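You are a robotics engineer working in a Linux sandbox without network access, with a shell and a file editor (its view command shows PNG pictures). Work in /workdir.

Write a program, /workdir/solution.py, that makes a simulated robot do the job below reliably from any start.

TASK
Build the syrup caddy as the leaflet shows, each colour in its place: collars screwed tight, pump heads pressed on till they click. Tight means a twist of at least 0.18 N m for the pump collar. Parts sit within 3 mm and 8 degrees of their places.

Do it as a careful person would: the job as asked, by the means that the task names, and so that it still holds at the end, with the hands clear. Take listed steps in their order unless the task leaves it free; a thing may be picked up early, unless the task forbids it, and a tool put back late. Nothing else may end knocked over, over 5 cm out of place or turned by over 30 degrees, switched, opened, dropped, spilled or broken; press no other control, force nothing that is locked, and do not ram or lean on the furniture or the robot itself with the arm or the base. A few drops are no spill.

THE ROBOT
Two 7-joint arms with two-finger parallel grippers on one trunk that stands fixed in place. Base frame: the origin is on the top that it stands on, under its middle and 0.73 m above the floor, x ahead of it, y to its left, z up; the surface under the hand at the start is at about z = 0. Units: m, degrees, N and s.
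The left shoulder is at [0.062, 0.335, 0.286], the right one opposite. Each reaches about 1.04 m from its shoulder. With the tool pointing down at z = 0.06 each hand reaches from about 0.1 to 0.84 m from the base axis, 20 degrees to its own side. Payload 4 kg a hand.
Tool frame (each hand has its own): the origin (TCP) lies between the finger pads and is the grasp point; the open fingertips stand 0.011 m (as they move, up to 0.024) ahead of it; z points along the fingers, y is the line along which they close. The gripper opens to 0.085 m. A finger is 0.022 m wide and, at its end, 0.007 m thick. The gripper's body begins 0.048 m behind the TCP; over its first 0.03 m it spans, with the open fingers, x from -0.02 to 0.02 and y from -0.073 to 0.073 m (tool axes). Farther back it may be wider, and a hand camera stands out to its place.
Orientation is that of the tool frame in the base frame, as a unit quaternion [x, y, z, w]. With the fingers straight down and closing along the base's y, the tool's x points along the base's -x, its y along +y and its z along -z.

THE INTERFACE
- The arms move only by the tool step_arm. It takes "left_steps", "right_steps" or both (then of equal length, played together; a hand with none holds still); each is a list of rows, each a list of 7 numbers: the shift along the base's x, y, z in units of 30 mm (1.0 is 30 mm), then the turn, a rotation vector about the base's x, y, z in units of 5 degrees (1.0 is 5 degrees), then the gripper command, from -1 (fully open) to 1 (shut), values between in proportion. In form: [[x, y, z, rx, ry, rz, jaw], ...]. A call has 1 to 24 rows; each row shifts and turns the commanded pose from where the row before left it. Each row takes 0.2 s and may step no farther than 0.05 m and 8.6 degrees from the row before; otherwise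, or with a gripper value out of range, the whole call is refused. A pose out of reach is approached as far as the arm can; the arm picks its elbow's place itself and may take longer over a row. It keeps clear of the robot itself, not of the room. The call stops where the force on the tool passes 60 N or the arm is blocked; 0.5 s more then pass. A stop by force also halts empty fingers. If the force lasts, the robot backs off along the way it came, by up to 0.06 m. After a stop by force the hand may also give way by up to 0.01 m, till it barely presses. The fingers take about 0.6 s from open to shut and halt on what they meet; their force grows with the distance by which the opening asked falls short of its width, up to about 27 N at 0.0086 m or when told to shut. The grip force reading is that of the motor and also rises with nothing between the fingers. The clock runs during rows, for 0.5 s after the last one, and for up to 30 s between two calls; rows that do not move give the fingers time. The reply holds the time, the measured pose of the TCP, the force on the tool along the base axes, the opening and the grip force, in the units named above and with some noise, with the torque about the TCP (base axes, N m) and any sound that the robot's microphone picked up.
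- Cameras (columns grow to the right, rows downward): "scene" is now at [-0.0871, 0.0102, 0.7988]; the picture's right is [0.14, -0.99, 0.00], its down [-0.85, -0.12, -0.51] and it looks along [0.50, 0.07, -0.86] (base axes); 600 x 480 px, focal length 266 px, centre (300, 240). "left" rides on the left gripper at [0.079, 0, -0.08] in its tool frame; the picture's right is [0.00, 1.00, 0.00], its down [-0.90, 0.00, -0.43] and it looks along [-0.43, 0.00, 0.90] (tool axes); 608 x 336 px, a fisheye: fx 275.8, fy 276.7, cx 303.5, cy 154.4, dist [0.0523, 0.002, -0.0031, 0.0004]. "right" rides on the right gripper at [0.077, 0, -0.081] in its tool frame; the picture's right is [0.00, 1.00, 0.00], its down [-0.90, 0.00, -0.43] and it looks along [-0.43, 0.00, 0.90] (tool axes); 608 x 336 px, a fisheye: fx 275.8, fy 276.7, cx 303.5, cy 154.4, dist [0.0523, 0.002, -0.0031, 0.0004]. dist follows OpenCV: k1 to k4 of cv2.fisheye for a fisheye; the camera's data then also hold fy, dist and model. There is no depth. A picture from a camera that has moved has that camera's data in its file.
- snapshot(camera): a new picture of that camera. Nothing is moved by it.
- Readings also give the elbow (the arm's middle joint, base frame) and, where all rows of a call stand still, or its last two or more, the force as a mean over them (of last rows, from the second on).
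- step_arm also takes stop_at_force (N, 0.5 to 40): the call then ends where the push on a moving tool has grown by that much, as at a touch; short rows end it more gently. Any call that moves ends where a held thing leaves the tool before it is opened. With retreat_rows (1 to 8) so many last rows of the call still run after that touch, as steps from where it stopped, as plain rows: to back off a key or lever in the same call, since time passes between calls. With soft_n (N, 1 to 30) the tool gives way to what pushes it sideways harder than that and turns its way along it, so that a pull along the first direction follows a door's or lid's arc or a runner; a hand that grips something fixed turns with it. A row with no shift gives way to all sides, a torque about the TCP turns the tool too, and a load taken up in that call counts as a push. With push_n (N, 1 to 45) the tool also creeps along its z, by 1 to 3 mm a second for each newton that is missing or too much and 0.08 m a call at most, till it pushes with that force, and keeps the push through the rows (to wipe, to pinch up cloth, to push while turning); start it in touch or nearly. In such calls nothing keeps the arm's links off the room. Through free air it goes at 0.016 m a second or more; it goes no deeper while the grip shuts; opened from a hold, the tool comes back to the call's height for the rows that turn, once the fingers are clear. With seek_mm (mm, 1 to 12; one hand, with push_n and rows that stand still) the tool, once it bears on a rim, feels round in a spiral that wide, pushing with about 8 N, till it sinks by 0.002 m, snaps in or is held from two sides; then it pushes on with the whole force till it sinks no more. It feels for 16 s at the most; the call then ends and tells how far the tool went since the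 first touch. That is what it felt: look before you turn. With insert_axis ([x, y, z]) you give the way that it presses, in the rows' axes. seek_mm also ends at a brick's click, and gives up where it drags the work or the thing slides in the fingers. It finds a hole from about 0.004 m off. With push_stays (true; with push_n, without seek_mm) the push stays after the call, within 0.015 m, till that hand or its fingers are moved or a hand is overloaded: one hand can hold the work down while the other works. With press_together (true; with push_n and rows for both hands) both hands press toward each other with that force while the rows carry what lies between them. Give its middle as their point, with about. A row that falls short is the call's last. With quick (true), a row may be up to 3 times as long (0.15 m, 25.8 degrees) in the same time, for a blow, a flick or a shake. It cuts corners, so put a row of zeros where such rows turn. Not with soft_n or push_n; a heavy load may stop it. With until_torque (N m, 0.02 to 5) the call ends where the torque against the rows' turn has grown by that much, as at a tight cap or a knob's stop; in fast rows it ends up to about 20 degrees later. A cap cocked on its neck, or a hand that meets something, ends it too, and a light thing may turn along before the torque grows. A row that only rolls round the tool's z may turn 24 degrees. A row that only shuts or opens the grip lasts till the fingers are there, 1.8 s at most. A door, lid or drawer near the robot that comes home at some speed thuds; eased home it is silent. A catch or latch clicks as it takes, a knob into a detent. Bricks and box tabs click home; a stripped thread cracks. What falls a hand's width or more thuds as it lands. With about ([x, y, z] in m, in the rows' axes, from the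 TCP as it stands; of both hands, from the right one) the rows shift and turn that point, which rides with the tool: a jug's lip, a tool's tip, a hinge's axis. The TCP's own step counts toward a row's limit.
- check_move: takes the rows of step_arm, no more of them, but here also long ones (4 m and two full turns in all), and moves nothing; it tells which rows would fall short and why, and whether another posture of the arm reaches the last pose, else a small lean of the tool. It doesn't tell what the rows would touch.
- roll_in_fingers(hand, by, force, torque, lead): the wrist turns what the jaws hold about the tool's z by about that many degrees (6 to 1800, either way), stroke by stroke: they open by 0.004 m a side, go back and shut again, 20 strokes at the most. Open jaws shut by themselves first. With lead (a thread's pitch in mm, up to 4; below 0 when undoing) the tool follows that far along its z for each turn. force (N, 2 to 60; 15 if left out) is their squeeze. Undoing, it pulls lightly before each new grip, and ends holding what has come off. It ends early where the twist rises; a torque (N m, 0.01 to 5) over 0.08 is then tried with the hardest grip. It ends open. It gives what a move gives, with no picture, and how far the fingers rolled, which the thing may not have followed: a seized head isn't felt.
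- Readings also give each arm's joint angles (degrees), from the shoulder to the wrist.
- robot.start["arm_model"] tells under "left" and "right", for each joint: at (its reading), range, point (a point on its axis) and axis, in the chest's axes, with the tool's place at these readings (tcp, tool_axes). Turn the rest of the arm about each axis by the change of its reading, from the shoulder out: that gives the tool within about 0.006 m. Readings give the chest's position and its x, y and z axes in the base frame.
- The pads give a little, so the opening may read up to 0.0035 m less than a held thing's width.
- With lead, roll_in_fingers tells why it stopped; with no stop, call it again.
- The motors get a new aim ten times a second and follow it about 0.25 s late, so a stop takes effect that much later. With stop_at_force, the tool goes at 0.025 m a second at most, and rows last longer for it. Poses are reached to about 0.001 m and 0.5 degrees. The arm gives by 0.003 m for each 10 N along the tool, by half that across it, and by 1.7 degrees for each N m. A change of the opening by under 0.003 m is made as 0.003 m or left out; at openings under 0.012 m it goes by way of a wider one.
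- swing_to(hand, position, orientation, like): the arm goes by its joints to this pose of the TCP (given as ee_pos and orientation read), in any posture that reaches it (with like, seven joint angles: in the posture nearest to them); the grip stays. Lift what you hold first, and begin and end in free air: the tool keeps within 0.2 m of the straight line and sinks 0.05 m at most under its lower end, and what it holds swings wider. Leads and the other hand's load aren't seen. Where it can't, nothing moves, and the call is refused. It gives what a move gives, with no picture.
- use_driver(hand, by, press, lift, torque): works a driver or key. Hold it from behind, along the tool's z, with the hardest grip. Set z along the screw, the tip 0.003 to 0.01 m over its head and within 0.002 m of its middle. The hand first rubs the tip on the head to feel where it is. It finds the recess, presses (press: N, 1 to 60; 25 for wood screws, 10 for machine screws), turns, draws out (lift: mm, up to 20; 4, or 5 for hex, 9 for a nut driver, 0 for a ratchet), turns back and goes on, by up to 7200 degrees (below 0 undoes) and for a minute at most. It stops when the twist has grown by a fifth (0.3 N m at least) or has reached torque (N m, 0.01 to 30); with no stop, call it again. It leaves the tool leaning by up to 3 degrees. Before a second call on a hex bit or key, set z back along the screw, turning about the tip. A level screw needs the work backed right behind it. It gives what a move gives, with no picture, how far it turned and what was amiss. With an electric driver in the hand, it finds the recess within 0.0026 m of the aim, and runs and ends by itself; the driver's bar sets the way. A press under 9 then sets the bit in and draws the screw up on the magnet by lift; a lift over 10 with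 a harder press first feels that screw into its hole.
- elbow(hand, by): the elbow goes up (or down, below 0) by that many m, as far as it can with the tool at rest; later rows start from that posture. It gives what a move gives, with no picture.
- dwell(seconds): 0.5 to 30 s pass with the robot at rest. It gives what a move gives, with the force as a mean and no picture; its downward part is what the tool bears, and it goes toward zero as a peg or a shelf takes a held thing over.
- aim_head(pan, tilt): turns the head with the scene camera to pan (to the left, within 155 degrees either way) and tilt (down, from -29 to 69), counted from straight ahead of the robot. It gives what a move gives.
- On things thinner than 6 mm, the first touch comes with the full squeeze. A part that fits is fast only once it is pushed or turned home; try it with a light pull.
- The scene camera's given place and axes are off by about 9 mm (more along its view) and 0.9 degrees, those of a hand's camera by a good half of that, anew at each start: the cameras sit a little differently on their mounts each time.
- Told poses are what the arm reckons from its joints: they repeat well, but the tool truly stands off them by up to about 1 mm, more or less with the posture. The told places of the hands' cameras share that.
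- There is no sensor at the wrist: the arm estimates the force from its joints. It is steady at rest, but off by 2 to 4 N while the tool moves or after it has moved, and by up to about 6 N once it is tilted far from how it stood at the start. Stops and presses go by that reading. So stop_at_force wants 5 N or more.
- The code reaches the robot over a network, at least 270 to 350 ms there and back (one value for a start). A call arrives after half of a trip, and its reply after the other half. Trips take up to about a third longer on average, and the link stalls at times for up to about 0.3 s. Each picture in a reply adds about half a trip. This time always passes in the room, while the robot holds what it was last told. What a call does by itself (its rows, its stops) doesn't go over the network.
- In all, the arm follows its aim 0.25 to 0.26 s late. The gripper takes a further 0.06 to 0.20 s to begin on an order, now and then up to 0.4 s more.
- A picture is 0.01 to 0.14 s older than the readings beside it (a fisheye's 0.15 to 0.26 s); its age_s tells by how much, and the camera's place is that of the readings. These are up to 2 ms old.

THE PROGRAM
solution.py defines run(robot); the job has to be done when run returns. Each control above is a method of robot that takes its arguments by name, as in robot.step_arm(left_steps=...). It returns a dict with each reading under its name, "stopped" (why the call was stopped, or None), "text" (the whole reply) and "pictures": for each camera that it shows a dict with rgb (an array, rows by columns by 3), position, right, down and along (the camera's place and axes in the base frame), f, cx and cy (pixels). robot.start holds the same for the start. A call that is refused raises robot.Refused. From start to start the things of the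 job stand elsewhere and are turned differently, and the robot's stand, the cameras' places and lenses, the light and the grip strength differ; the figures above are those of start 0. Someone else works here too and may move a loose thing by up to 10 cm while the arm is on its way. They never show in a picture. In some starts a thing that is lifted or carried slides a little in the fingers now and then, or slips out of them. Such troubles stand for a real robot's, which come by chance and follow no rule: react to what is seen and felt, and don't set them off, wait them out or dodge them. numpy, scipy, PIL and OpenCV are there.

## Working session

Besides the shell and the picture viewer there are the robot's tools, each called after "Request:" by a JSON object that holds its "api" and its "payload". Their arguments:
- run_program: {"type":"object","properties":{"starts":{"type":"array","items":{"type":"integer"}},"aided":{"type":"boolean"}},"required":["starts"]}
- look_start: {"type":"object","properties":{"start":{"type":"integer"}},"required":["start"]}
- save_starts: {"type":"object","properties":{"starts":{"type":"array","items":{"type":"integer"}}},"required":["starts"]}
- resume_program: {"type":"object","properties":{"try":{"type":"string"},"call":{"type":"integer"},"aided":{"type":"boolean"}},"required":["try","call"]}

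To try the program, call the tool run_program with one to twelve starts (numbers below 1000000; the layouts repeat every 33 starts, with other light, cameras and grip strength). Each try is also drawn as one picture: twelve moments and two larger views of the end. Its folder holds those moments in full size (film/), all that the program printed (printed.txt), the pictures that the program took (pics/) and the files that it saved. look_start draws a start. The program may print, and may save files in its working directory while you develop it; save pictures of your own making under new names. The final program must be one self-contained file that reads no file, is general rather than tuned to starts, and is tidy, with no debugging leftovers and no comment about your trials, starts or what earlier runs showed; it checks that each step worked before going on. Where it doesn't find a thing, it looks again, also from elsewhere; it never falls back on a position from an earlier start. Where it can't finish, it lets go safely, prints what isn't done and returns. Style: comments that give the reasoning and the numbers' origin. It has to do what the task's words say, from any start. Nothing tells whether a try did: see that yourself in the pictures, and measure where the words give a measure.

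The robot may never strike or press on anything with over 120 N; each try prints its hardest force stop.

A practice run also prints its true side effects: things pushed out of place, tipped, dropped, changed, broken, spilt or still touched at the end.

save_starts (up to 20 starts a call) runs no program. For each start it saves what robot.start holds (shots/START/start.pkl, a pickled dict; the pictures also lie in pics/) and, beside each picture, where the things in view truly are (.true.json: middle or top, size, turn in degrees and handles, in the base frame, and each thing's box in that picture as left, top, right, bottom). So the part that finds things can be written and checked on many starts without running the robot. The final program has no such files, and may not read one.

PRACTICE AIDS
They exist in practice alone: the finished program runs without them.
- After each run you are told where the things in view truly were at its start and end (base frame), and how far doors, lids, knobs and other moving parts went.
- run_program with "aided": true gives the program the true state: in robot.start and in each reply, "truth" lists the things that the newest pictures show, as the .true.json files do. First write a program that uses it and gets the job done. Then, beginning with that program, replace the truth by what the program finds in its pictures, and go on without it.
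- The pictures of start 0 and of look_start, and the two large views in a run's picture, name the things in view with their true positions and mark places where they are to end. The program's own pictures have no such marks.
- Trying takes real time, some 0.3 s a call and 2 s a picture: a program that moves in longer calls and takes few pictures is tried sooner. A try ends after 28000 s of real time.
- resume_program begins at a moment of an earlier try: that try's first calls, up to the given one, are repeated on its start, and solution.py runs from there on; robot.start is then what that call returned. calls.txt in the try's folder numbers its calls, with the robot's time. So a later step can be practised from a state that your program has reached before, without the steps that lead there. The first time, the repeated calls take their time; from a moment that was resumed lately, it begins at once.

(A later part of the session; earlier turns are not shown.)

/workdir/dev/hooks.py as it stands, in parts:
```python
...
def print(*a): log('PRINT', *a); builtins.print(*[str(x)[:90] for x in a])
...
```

```bash
cd /workdir; cat dev/off.py | head -80; sed -n 105,220p runs/022_start161/calls.txt | cut -c1-150
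```

```text
"""offline harness"""
import sys,glob,pickle,time,os
src=''.join(open(f).read() for f in sorted(glob.glob('/workdir/src/p*.py')))
open('/workdir/tmp/all%d.tmp'%os.getpid(),'w').write(src); os.replace('/workdir/tmp/all%d.tmp'%os.getpid(),'/workdir/tmp/all.py')
sys.path.insert(0,'/workdir/tmp'); sys.path.insert(0,'/workdir/dev')
sys.dont_write_bytecode=True
from all import *
import all as M
from viz import sheet
ALLT=pickle.load(open('/workdir/tmp/allt.pkl','rb'))
RUNS={int(d.split('start')[1]):d for d in sorted(glob.glob('/workdir/runs/00[89]_start*')+glob.glob('/workdir/runs/01[01]_start*')) if os.path.exists(d+'/shots.pkl')}
def qpose(p,q):
    T=shift(*p); T[:3,:3]=Rotation.from_quat(q).as_matrix(); return T
def views_of(n,cache=True):
    S=pickle.load(open(RUNS[n]+'/shots.pkl','rb')); cams={h:Camera() for h in('left','right')}
    V=[View(i,s,cams[s['cam']],qpose(s['read'][s['cam']+'_ee_pos'],s['read'][s['cam']+'_orientation']),s['read'][s['cam']+'_grip_width']) for i,s in enumerate(S)]
    f=f'/workdir/tmp/c{n}.pkl'
    if cache and os.path.exists(f): C=pickle.load(open(f,'rb'))
    else:
        C={}
        for h in cams: sp=calibrate([v for v in V if v.camera is cams[h]]); C[h]=(cams[h].mount,sp)
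        pickle.dump(C,open(f,'wb'))
    for h in cams: cams[h].mount=C[h][0]
    return V,np.concatenate([C[h][1] for h in cams])
def bright(im,g=.7): return (255*(im/255.)**g).astype(np.uint8)
def draw(v,things,im=None,k=1,W=None,col=(0,255,255)):
    if im is None: im=cv2.resize(bright(v.rgb),None,fx=k,fy=k,interpolation=cv2.INTER_CUBIC)
    for t in things:
        if (t.centre-v.eye)@v.pose[:3,2]<0.03: continue
        p,_,_=outline(t,t.pose,v.eye,0.008)
        if W is not None: p=p[~W.screens(t).hide(p,v.eye)]
        for x,y in (v.project(p)+.5)*k-.5: cv2.circle(im,(int(round(x)),int(round(y))),0,col,-1)
    return im
def crop(v,t,W=None,k=3,r=45,things=None):
    im=draw(v,things or [t],k=k,W=W); x,y=np.rint(v.project(t.centre)*k).astype(int); R=r*k
    im=cv2.copyMakeBorder(im,R,R,R,R,0); x=np.clip(x,0,608*k); y=np.clip(y,0,336*k); return np.ascontiguousarray(im[y:y+2*R,x:x+2*R])
NAMES={'bottle':'bottle','pump':'syrup pump','collar':'collar','head':'pump head','plate':'name plate','caddy':'caddy'}
def tcentre(t): return carry(t.pose,np.array([.013,0,.0115])) if t.kind=='head' else t.centre
def err(t,L):
    c=[x for x in L if NAMES[t.kind] in x['name'] and (t.kind not in('bottle','plate') or t.colour in x['name'])]
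    x=min(c,key=lambda x:norm(tcentre(t)-x['centre'])); e=(tcentre(t)-x['centre'])*1000
    dy=0
    if x['tilt']<3 and t.kind in('bottle','head','plate','caddy'):
        per={'bottle':90,'plate':180}.get(t.kind,360); dy=(yaw_of(t.pose)-x['yaw']+(90 if t.kind=='head' else 0)+per/2)%per-per/2
    return e,dy,tilt_of(t.pose),x['tilt']
def load(run):
    D=pickle.load(open(f'/workdir/runs/{run}/dump.pkl','rb')); V=[]; cams={}
    for i,d in enumerate(D['views']):
        v=View.__new__(View); v.number=i; v.tool=d['tool']; v.opening=d['opening']; v.rgb=d['rgb']; v.focal=d['focal']; v.middle=d['middle']; v.series=d['series']; v.told=d['told']
        v.camera=cams.setdefault(d['mount'].tobytes(),Camera(d['mount'],d['white'])); v._clear=None; v._masks={}; V.append(v)
    D['V']=V; return D
def showfits(D,nums,k=2,box=None,kinds=None):
    ims=[]
    for n in nums:
        v=D['V'][n]; im=cv2.resize(bright(v.rgb),None,fx=k,fy=k,interpolation=cv2.INTER_CUBIC); best={}
        for f in D['fits']:
            if f[0]==n and (kinds is None or f[1] in kinds) and f[5]>=best.get(f[1:3],(0,)*6)[5]: best[f[1:3]]=f
        for f in best.values(): draw(v,[Thing(f[1],f[2],f[4])],im,k,col=(255,0,255) if f[1]=='caddy' else (0,255,255))
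        if box: im=im[box[1]*k:box[3]*k,box[0]*k:box[2]*k]
        im=np.ascontiguousarray(im); cv2.putText(im,str(n),(4,16),0,.6,(255,255,0),2); ims.append(im)
    return ims
def save(name,ims,cols=2):
    h=max(i.shape[0] for i in ims); w=max(i.shape[1] for i in ims); rows=-(-len(ims)//cols); S=np.zeros((rows*h,cols*w,3),np.uint8)
    for j,i in enumerate(ims): S[j//cols*h:][:i.shape[0],j%cols*w:][:,:i.shape[1]]=i
    cv2.imwrite('/workdir/tmp/'+name+'.png',S[...,::-1])
105 316.9 s snapshot
106 320.4 s swing_to
107 320.7 s snapshot
108 332.7 s step_arm
109 339.3 s swing_to
110 339.6 s snapshot
111 343.5 s step_arm
112 343.8 s snapshot
113 347.1 s step_arm
114 350.5 s step_arm
115 351.5 s step_arm
116 353.4 s step_arm
117 356.0 s step_arm
118 356.3 s snapshot
119 361.0 s swing_to
120 366.4 s step_arm
121 366.6 s snapshot
122 368.6 s step_arm
123 369.6 s step_arm
124 373.8 s step_arm
125 375.4 s step_arm
126 377.0 s step_arm
127 378.0 s step_arm
128 378.3 s snapshot
129 381.4 s step_arm
130 382.6 s step_arm
131 386.2 s swing_to
132 386.5 s snapshot
133 389.9 s step_arm
134 390.3 s snapshot
135 394.1 s step_arm
136 397.4 s step_arm
137 399.1 s step_arm
138 401.8 s step_arm
139 402.1 s snapshot
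140 407.1 s swing_to
141 412.5 s step_arm
142 412.8 s snapshot
143 416.7 s step_arm
144 417.0 s snapshot
145 418.9 s step_arm
146 419.2 s snapshot
147 420.9 s step_arm
148 421.9 s step_arm
149 424.2 s step_arm
150 425.9 s step_arm
151 443.5 s step_arm
152 445.3 s step_arm
153 446.7 s step_arm
154 447.0 s snapshot
155 451.3 s step_arm
156 453.3 s swing_to
157 458.7 s step_arm
158 459.0 s snapshot
159 460.9 s step_arm
160 463.1 s step_arm
161 464.8 s step_arm
162 472.1 s step_arm
163 473.5 s step_arm
164 475.1 s step_arm
165 475.3 s snapshot
166 493.6 s swing_to
167 497.3 s swing_to
168 503.6 s step_arm
169 504.6 s step_arm
170 504.9 s snapshot
171 507.2 s step_arm
172 509.1 s step_arm
173 510.5 s step_arm
174 512.1 s step_arm
175 512.5 s snapshot
176 514.5 s step_arm
177 517.1 s swing_to
178 517.4 s snapshot
179 520.7 s swing_to
180 521.0 s snapshot
181 526.2 s swing_to
182 526.5 s snapshot
183 532.3 s step_arm
184 534.9 s swing_to
185 535.2 s snapshot
186 538.9 s step_arm
187 539.3 s snapshot
188 542.2 s step_arm
189 545.6 s step_arm
190 546.6 s step_arm
191 548.5 s step_arm
192 551.2 s step_arm
193 551.5 s snapshot
194 554.7 s swing_to
195 560.1 s step_arm
196 560.4 s snapshot
197 562.3 s step_arm
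198 563.3 s step_arm
199 565.8 s step_arm
200 567.4 s step_arm
201 583.1 s step_arm
202 584.3 s step_arm
203 585.9 s step_arm
204 586.2 s snapshot
205 589.8 s step_arm
206 591.4 s step_arm
207 592.6 s swing_to
208 592.9 s snapshot
209 597.3 s step_arm
210 600.1 s step_arm
211 600.4 s snapshot
212 602.1 s step_arm
213 604.8 s step_arm
214 605.0 s snapshot
215 606.7 s step_arm
216 609.4 s step_arm
217 609.7 s snapshot
218 611.5 s step_arm
219 614.1 s step_arm
220 614.4 s snapshot
```

```bash
cd /workdir; cat > dev/pics.py <<'E'
"""contact sheet of a run's pictures by call number: pics.py RUN c0 c1 [cols] [scale]"""
import sys,glob,cv2,numpy as np
run,c0,c1=sys.argv[1],int(sys.argv[2]),int(sys.argv[3]); cols=int(sys.argv[4]) if len(sys.argv)>4 else 3; k=float(sys.argv[5]) if len(sys.argv)>5 else 1
calls=[l.split() for l in open(f'runs/{run}/calls.txt') if 'snapshot' in l]
pics=[p for p in sorted(glob.glob(f'runs/{run}/pics/*.png')) if '/000_' not in p]
print(len(calls),len(pics))
ims=[]
for c,p in zip(calls,pics):
    if c0<=int(c[0])<=c1:
        im=cv2.imread(p); im=(255*(im/255.)**.7).astype(np.uint8); im=cv2.resize(im,None,fx=k,fy=k,interpolation=cv2.INTER_AREA if k<1 else cv2.INTER_CUBIC)
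        cv2.putText(im,f'c{c[0]} {p[-13:-4]}',(4,16),0,.55,(0,255,255),2); ims.append(im)
h,w=ims[0].shape[:2]; S=np.zeros((-(-len(ims)//cols)*h,cols*w,3),np.uint8)
for j,i in enumerate(ims): S[j//cols*h:][:h,j%cols*w:][:,:w]=i
cv2.imwrite('tmp/pics.png',S)
E
python3 dev/pics.py 022_start161 128 187 3; ls runs/022_start161/pics | sed -n 1,12p
```

```text
106 106
000_left.json
000_left.png
000_right.json
000_right.png
000_scene.json
000_scene.png
004_left.json
004_left.png
007_left.json
007_left.png
009_left.json
009_left.png
```

View /workdir/tmp/pics.png

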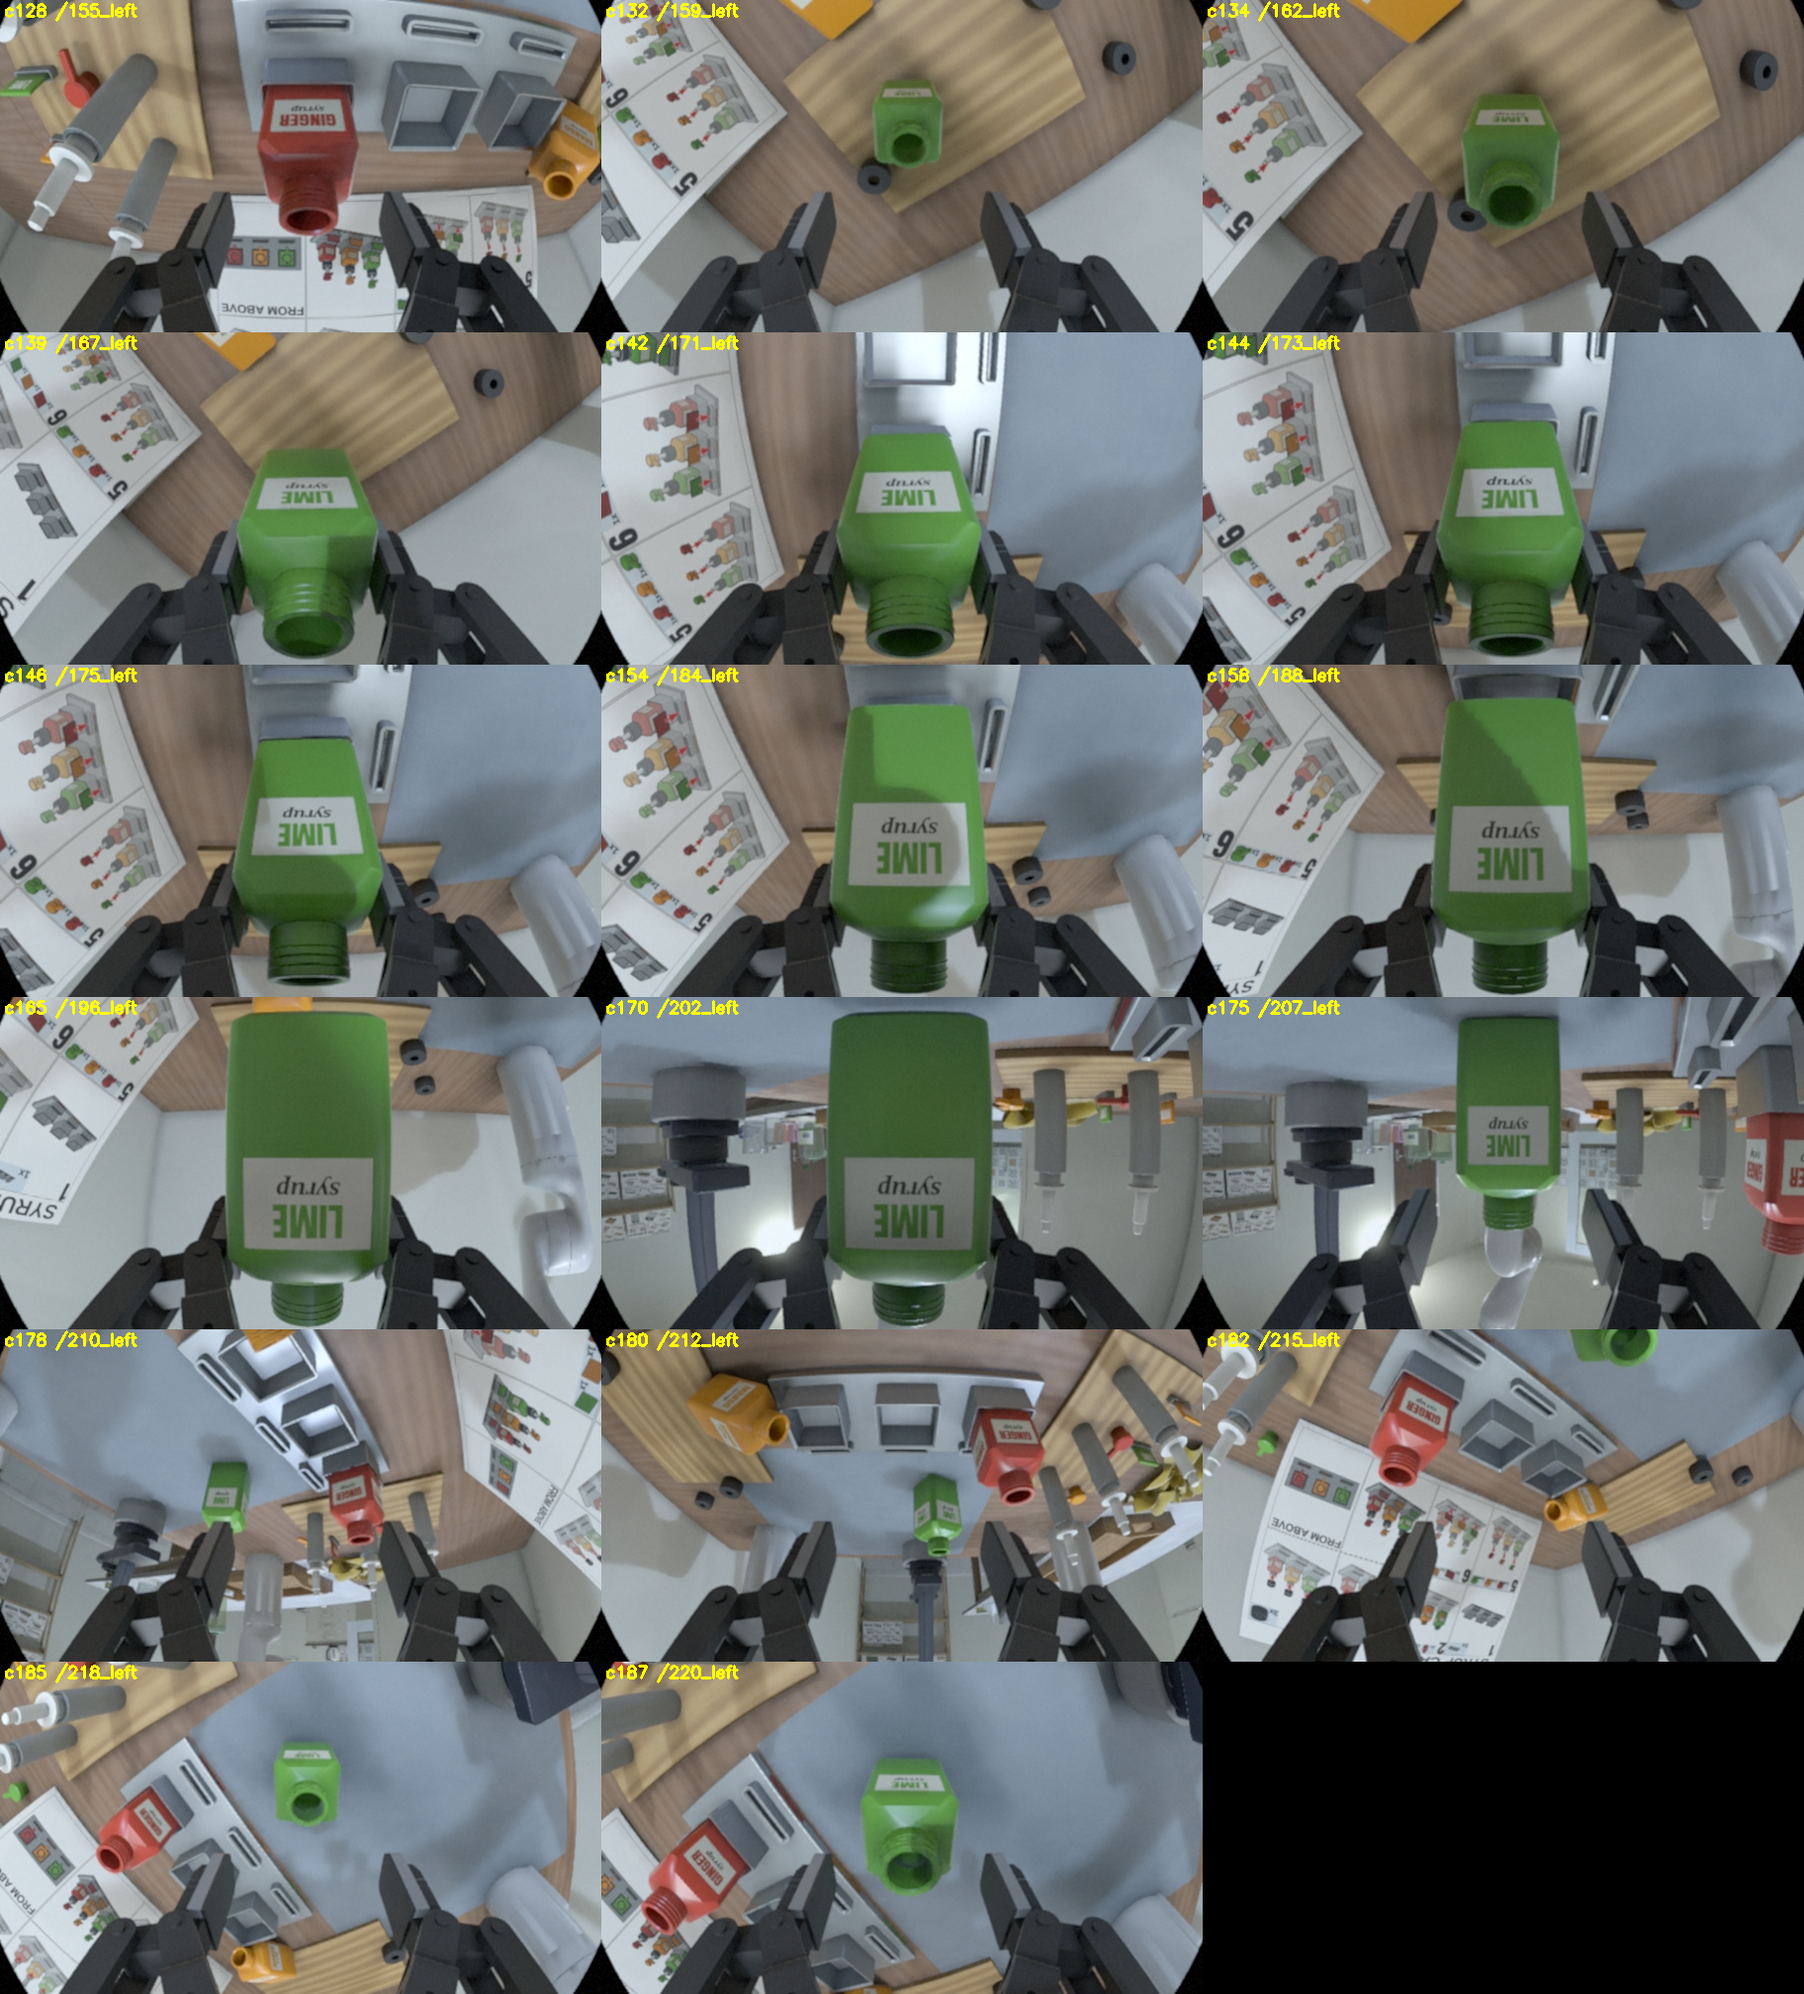

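```bash
cd /workdir; python3 dev/pics.py 022_start161 188 270 4 0.75; ls runs/022_start161/ runs/022_start161/film; tail -3 runs/022_start161/calls.txt
```

```text
106 106
runs/022_start161/:
calls.txt
film
film.png
pics
printed.txt
solution.py

runs/022_start161/film:
00_0s.png
01_26s.png
02_63s.png
03_95s.png
04_175s.png
05_236s.png
06_289s.png
07_370s.png
08_472s.png
09_584s.png
10_725s.png
11_864s.png
315 854.7 s snapshot
316 856.3 s step_arm
317 864.0 s swing_to
```

View /workdir/tmp/pics.png

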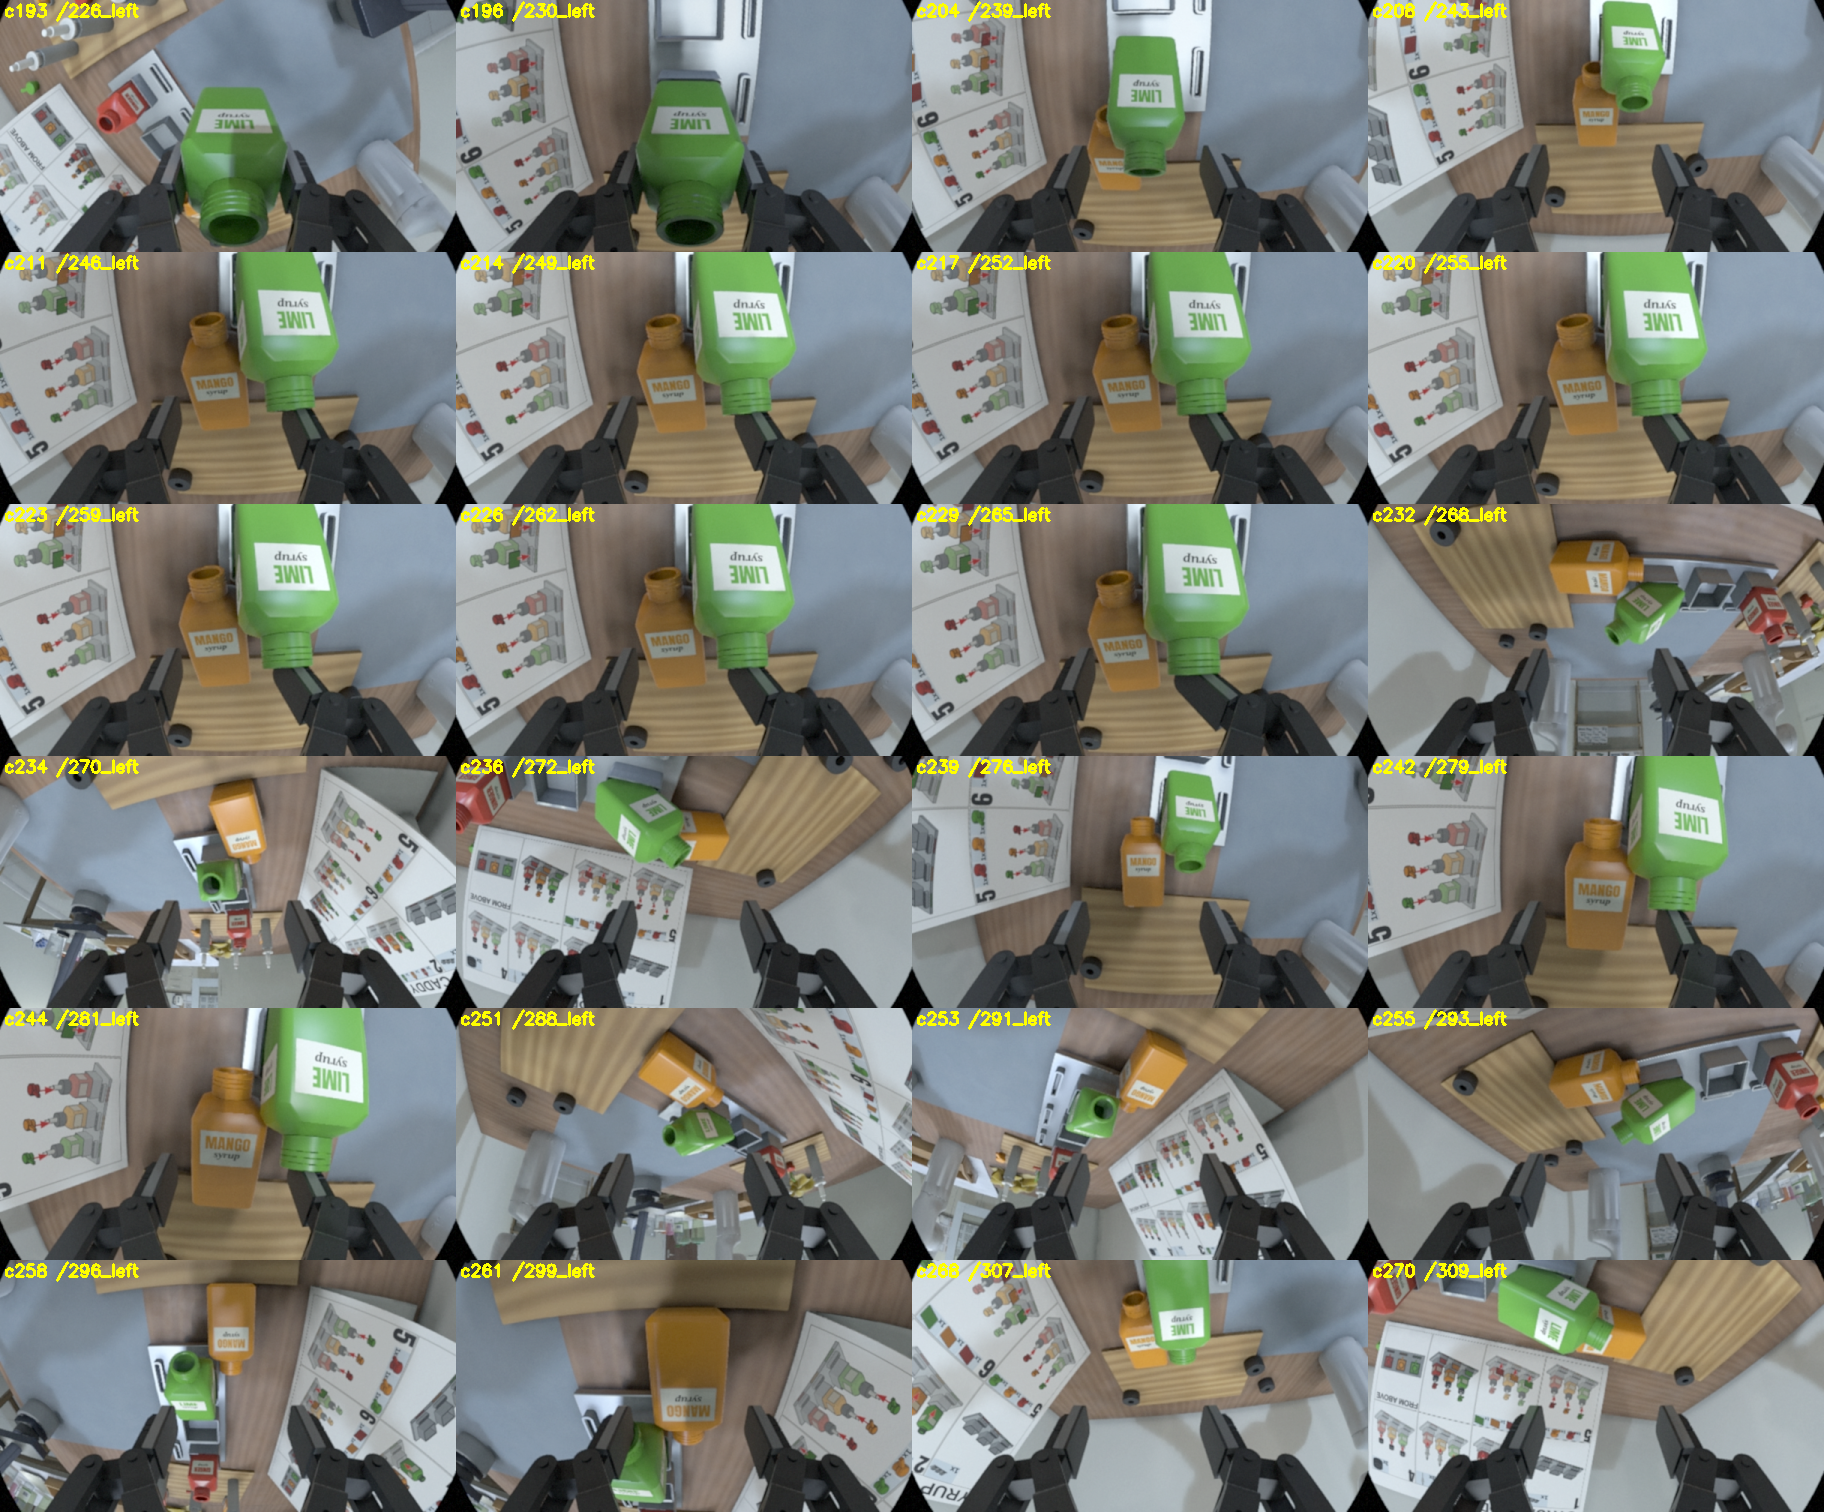

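```bash
cd /workdir; sed -n 36,108p runs/022_start161/calls.txt | awk '{printf "%s:%s:%s  ", $1,$2,$4}'; python3 dev/pics.py 022_start161 0 110 6 0.5
```

```text
36:90.5:snapshot  37:95.5:swing_to  38:95.8:snapshot  39:133.1:swing_to  40:136.5:swing_to  41:136.8:snapshot  42:140.1:swing_to  43:140.4:snapshot  44:143.9:swing_to  45:144.2:snapshot  46:154.7:swing_to  47:155.0:snapshot  48:158.6:swing_to  49:158.9:snapshot  50:161.8:swing_to  51:162.1:snapshot  52:174.7:swing_to  53:175.0:snapshot  54:177.6:swing_to  55:177.9:snapshot  56:179.5:swing_to  57:179.8:snapshot  58:182.6:swing_to  59:182.9:snapshot  60:188.5:swing_to  61:188.8:snapshot  62:191.6:swing_to  63:191.9:snapshot  64:196.0:swing_to  65:196.3:snapshot  66:200.6:swing_to  67:200.9:snapshot  68:205.8:swing_to  69:206.1:snapshot  70:218.4:swing_to  71:218.7:snapshot  72:221.6:swing_to  73:221.9:snapshot  74:224.8:swing_to  75:225.1:snapshot  76:236.4:swing_to  77:244.5:swing_to  78:244.8:snapshot  79:247.4:swing_to  80:247.7:snapshot  81:249.5:swing_to  82:249.8:snapshot  83:252.6:swing_to  84:252.9:snapshot  85:258.5:swing_to  86:258.8:snapshot  87:261.6:swing_to  88:261.9:snapshot  89:266.0:swing_to  90:266.3:snapshot  91:270.6:swing_to  92:270.9:snapshot  93:275.8:swing_to  94:276.1:snapshot  95:289.1:swing_to  96:292.3:swing_to  97:292.6:snapshot  98:295.7:swing_to  99:296.0:snapshot  100:299.5:swing_to  101:299.8:snapshot  102:311.8:swing_to  103:312.1:snapshot  104:316.6:swing_to  105:316.9:snapshot  106:320.4:swing_to  107:320.7:snapshot  108:332.7:step_arm  106 106
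```

View /workdir/tmp/pics.png

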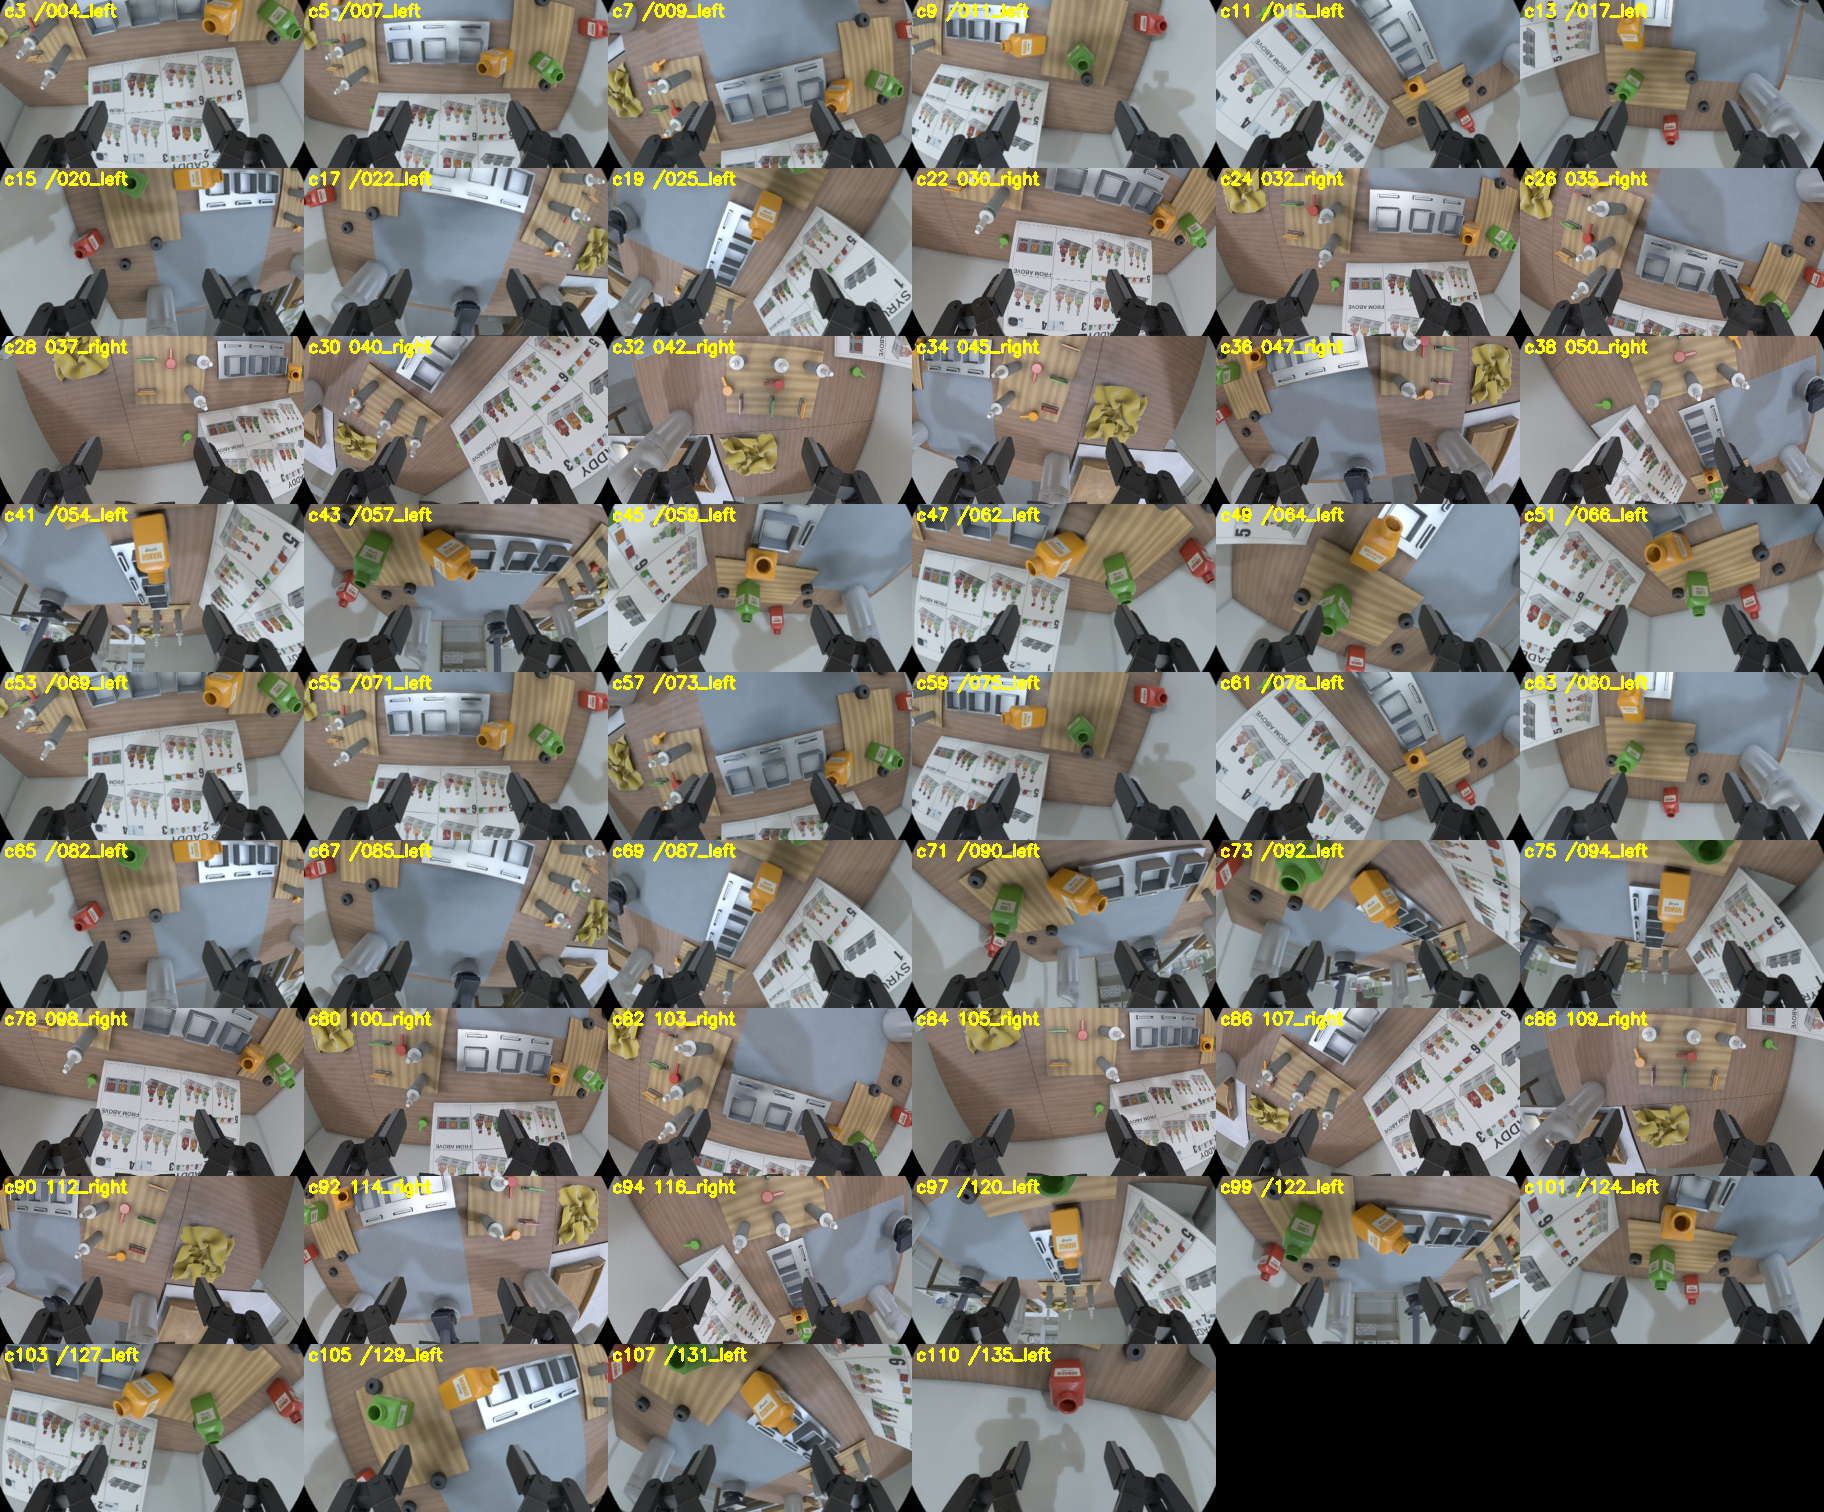

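Request:
{"api": "look_start", "payload": {"start": 161}}

```text
time: 0.0
left_ee_pos: [0.5407, 0.0544, 0.3242]
left_orientation: [0.0, 1.0, 0.0, 0.0]
left_contact_force: [0.0, 0.0, 0.0]
left_ft_torque: [0.0, 0.0, 0.0]
left_grip_width: 0.0853
left_gripper_force: 0.1
left_joint angles: [18.7, 36.8, -24.7, 54.3, 14.5, 91.4, 141.5]
left_elbow: [0.2989, 0.255, 0.6242]
right_ee_pos: [0.4663, -0.2795, 0.3439]
right_orientation: [0.001, 1.0, 0.0, 0.0]
right_contact_force: [0.0, 0.0, 0.0]
right_ft_torque: [0.0, 0.0, 0.0]
right_grip_width: 0.0853
right_gripper_force: 0.0
right_joint angles: [-39.2, 30.8, -77.5, 82.7, 30.0, 89.9, 143.6]
right_elbow: [0.2158, -0.4711, 0.6499]
chest position: [0.0001, -0.0002, 0.2858]
chest axes: [[1.0, -0.0002, 0.0], [0.0002, 1.0, 0.0], [0.0, 0.0, 1.0]]
pictures: runs/023_start161/pics/000_scene.png, runs/023_start161/pics/000_right.png, runs/023_start161/pics/000_left.png
```

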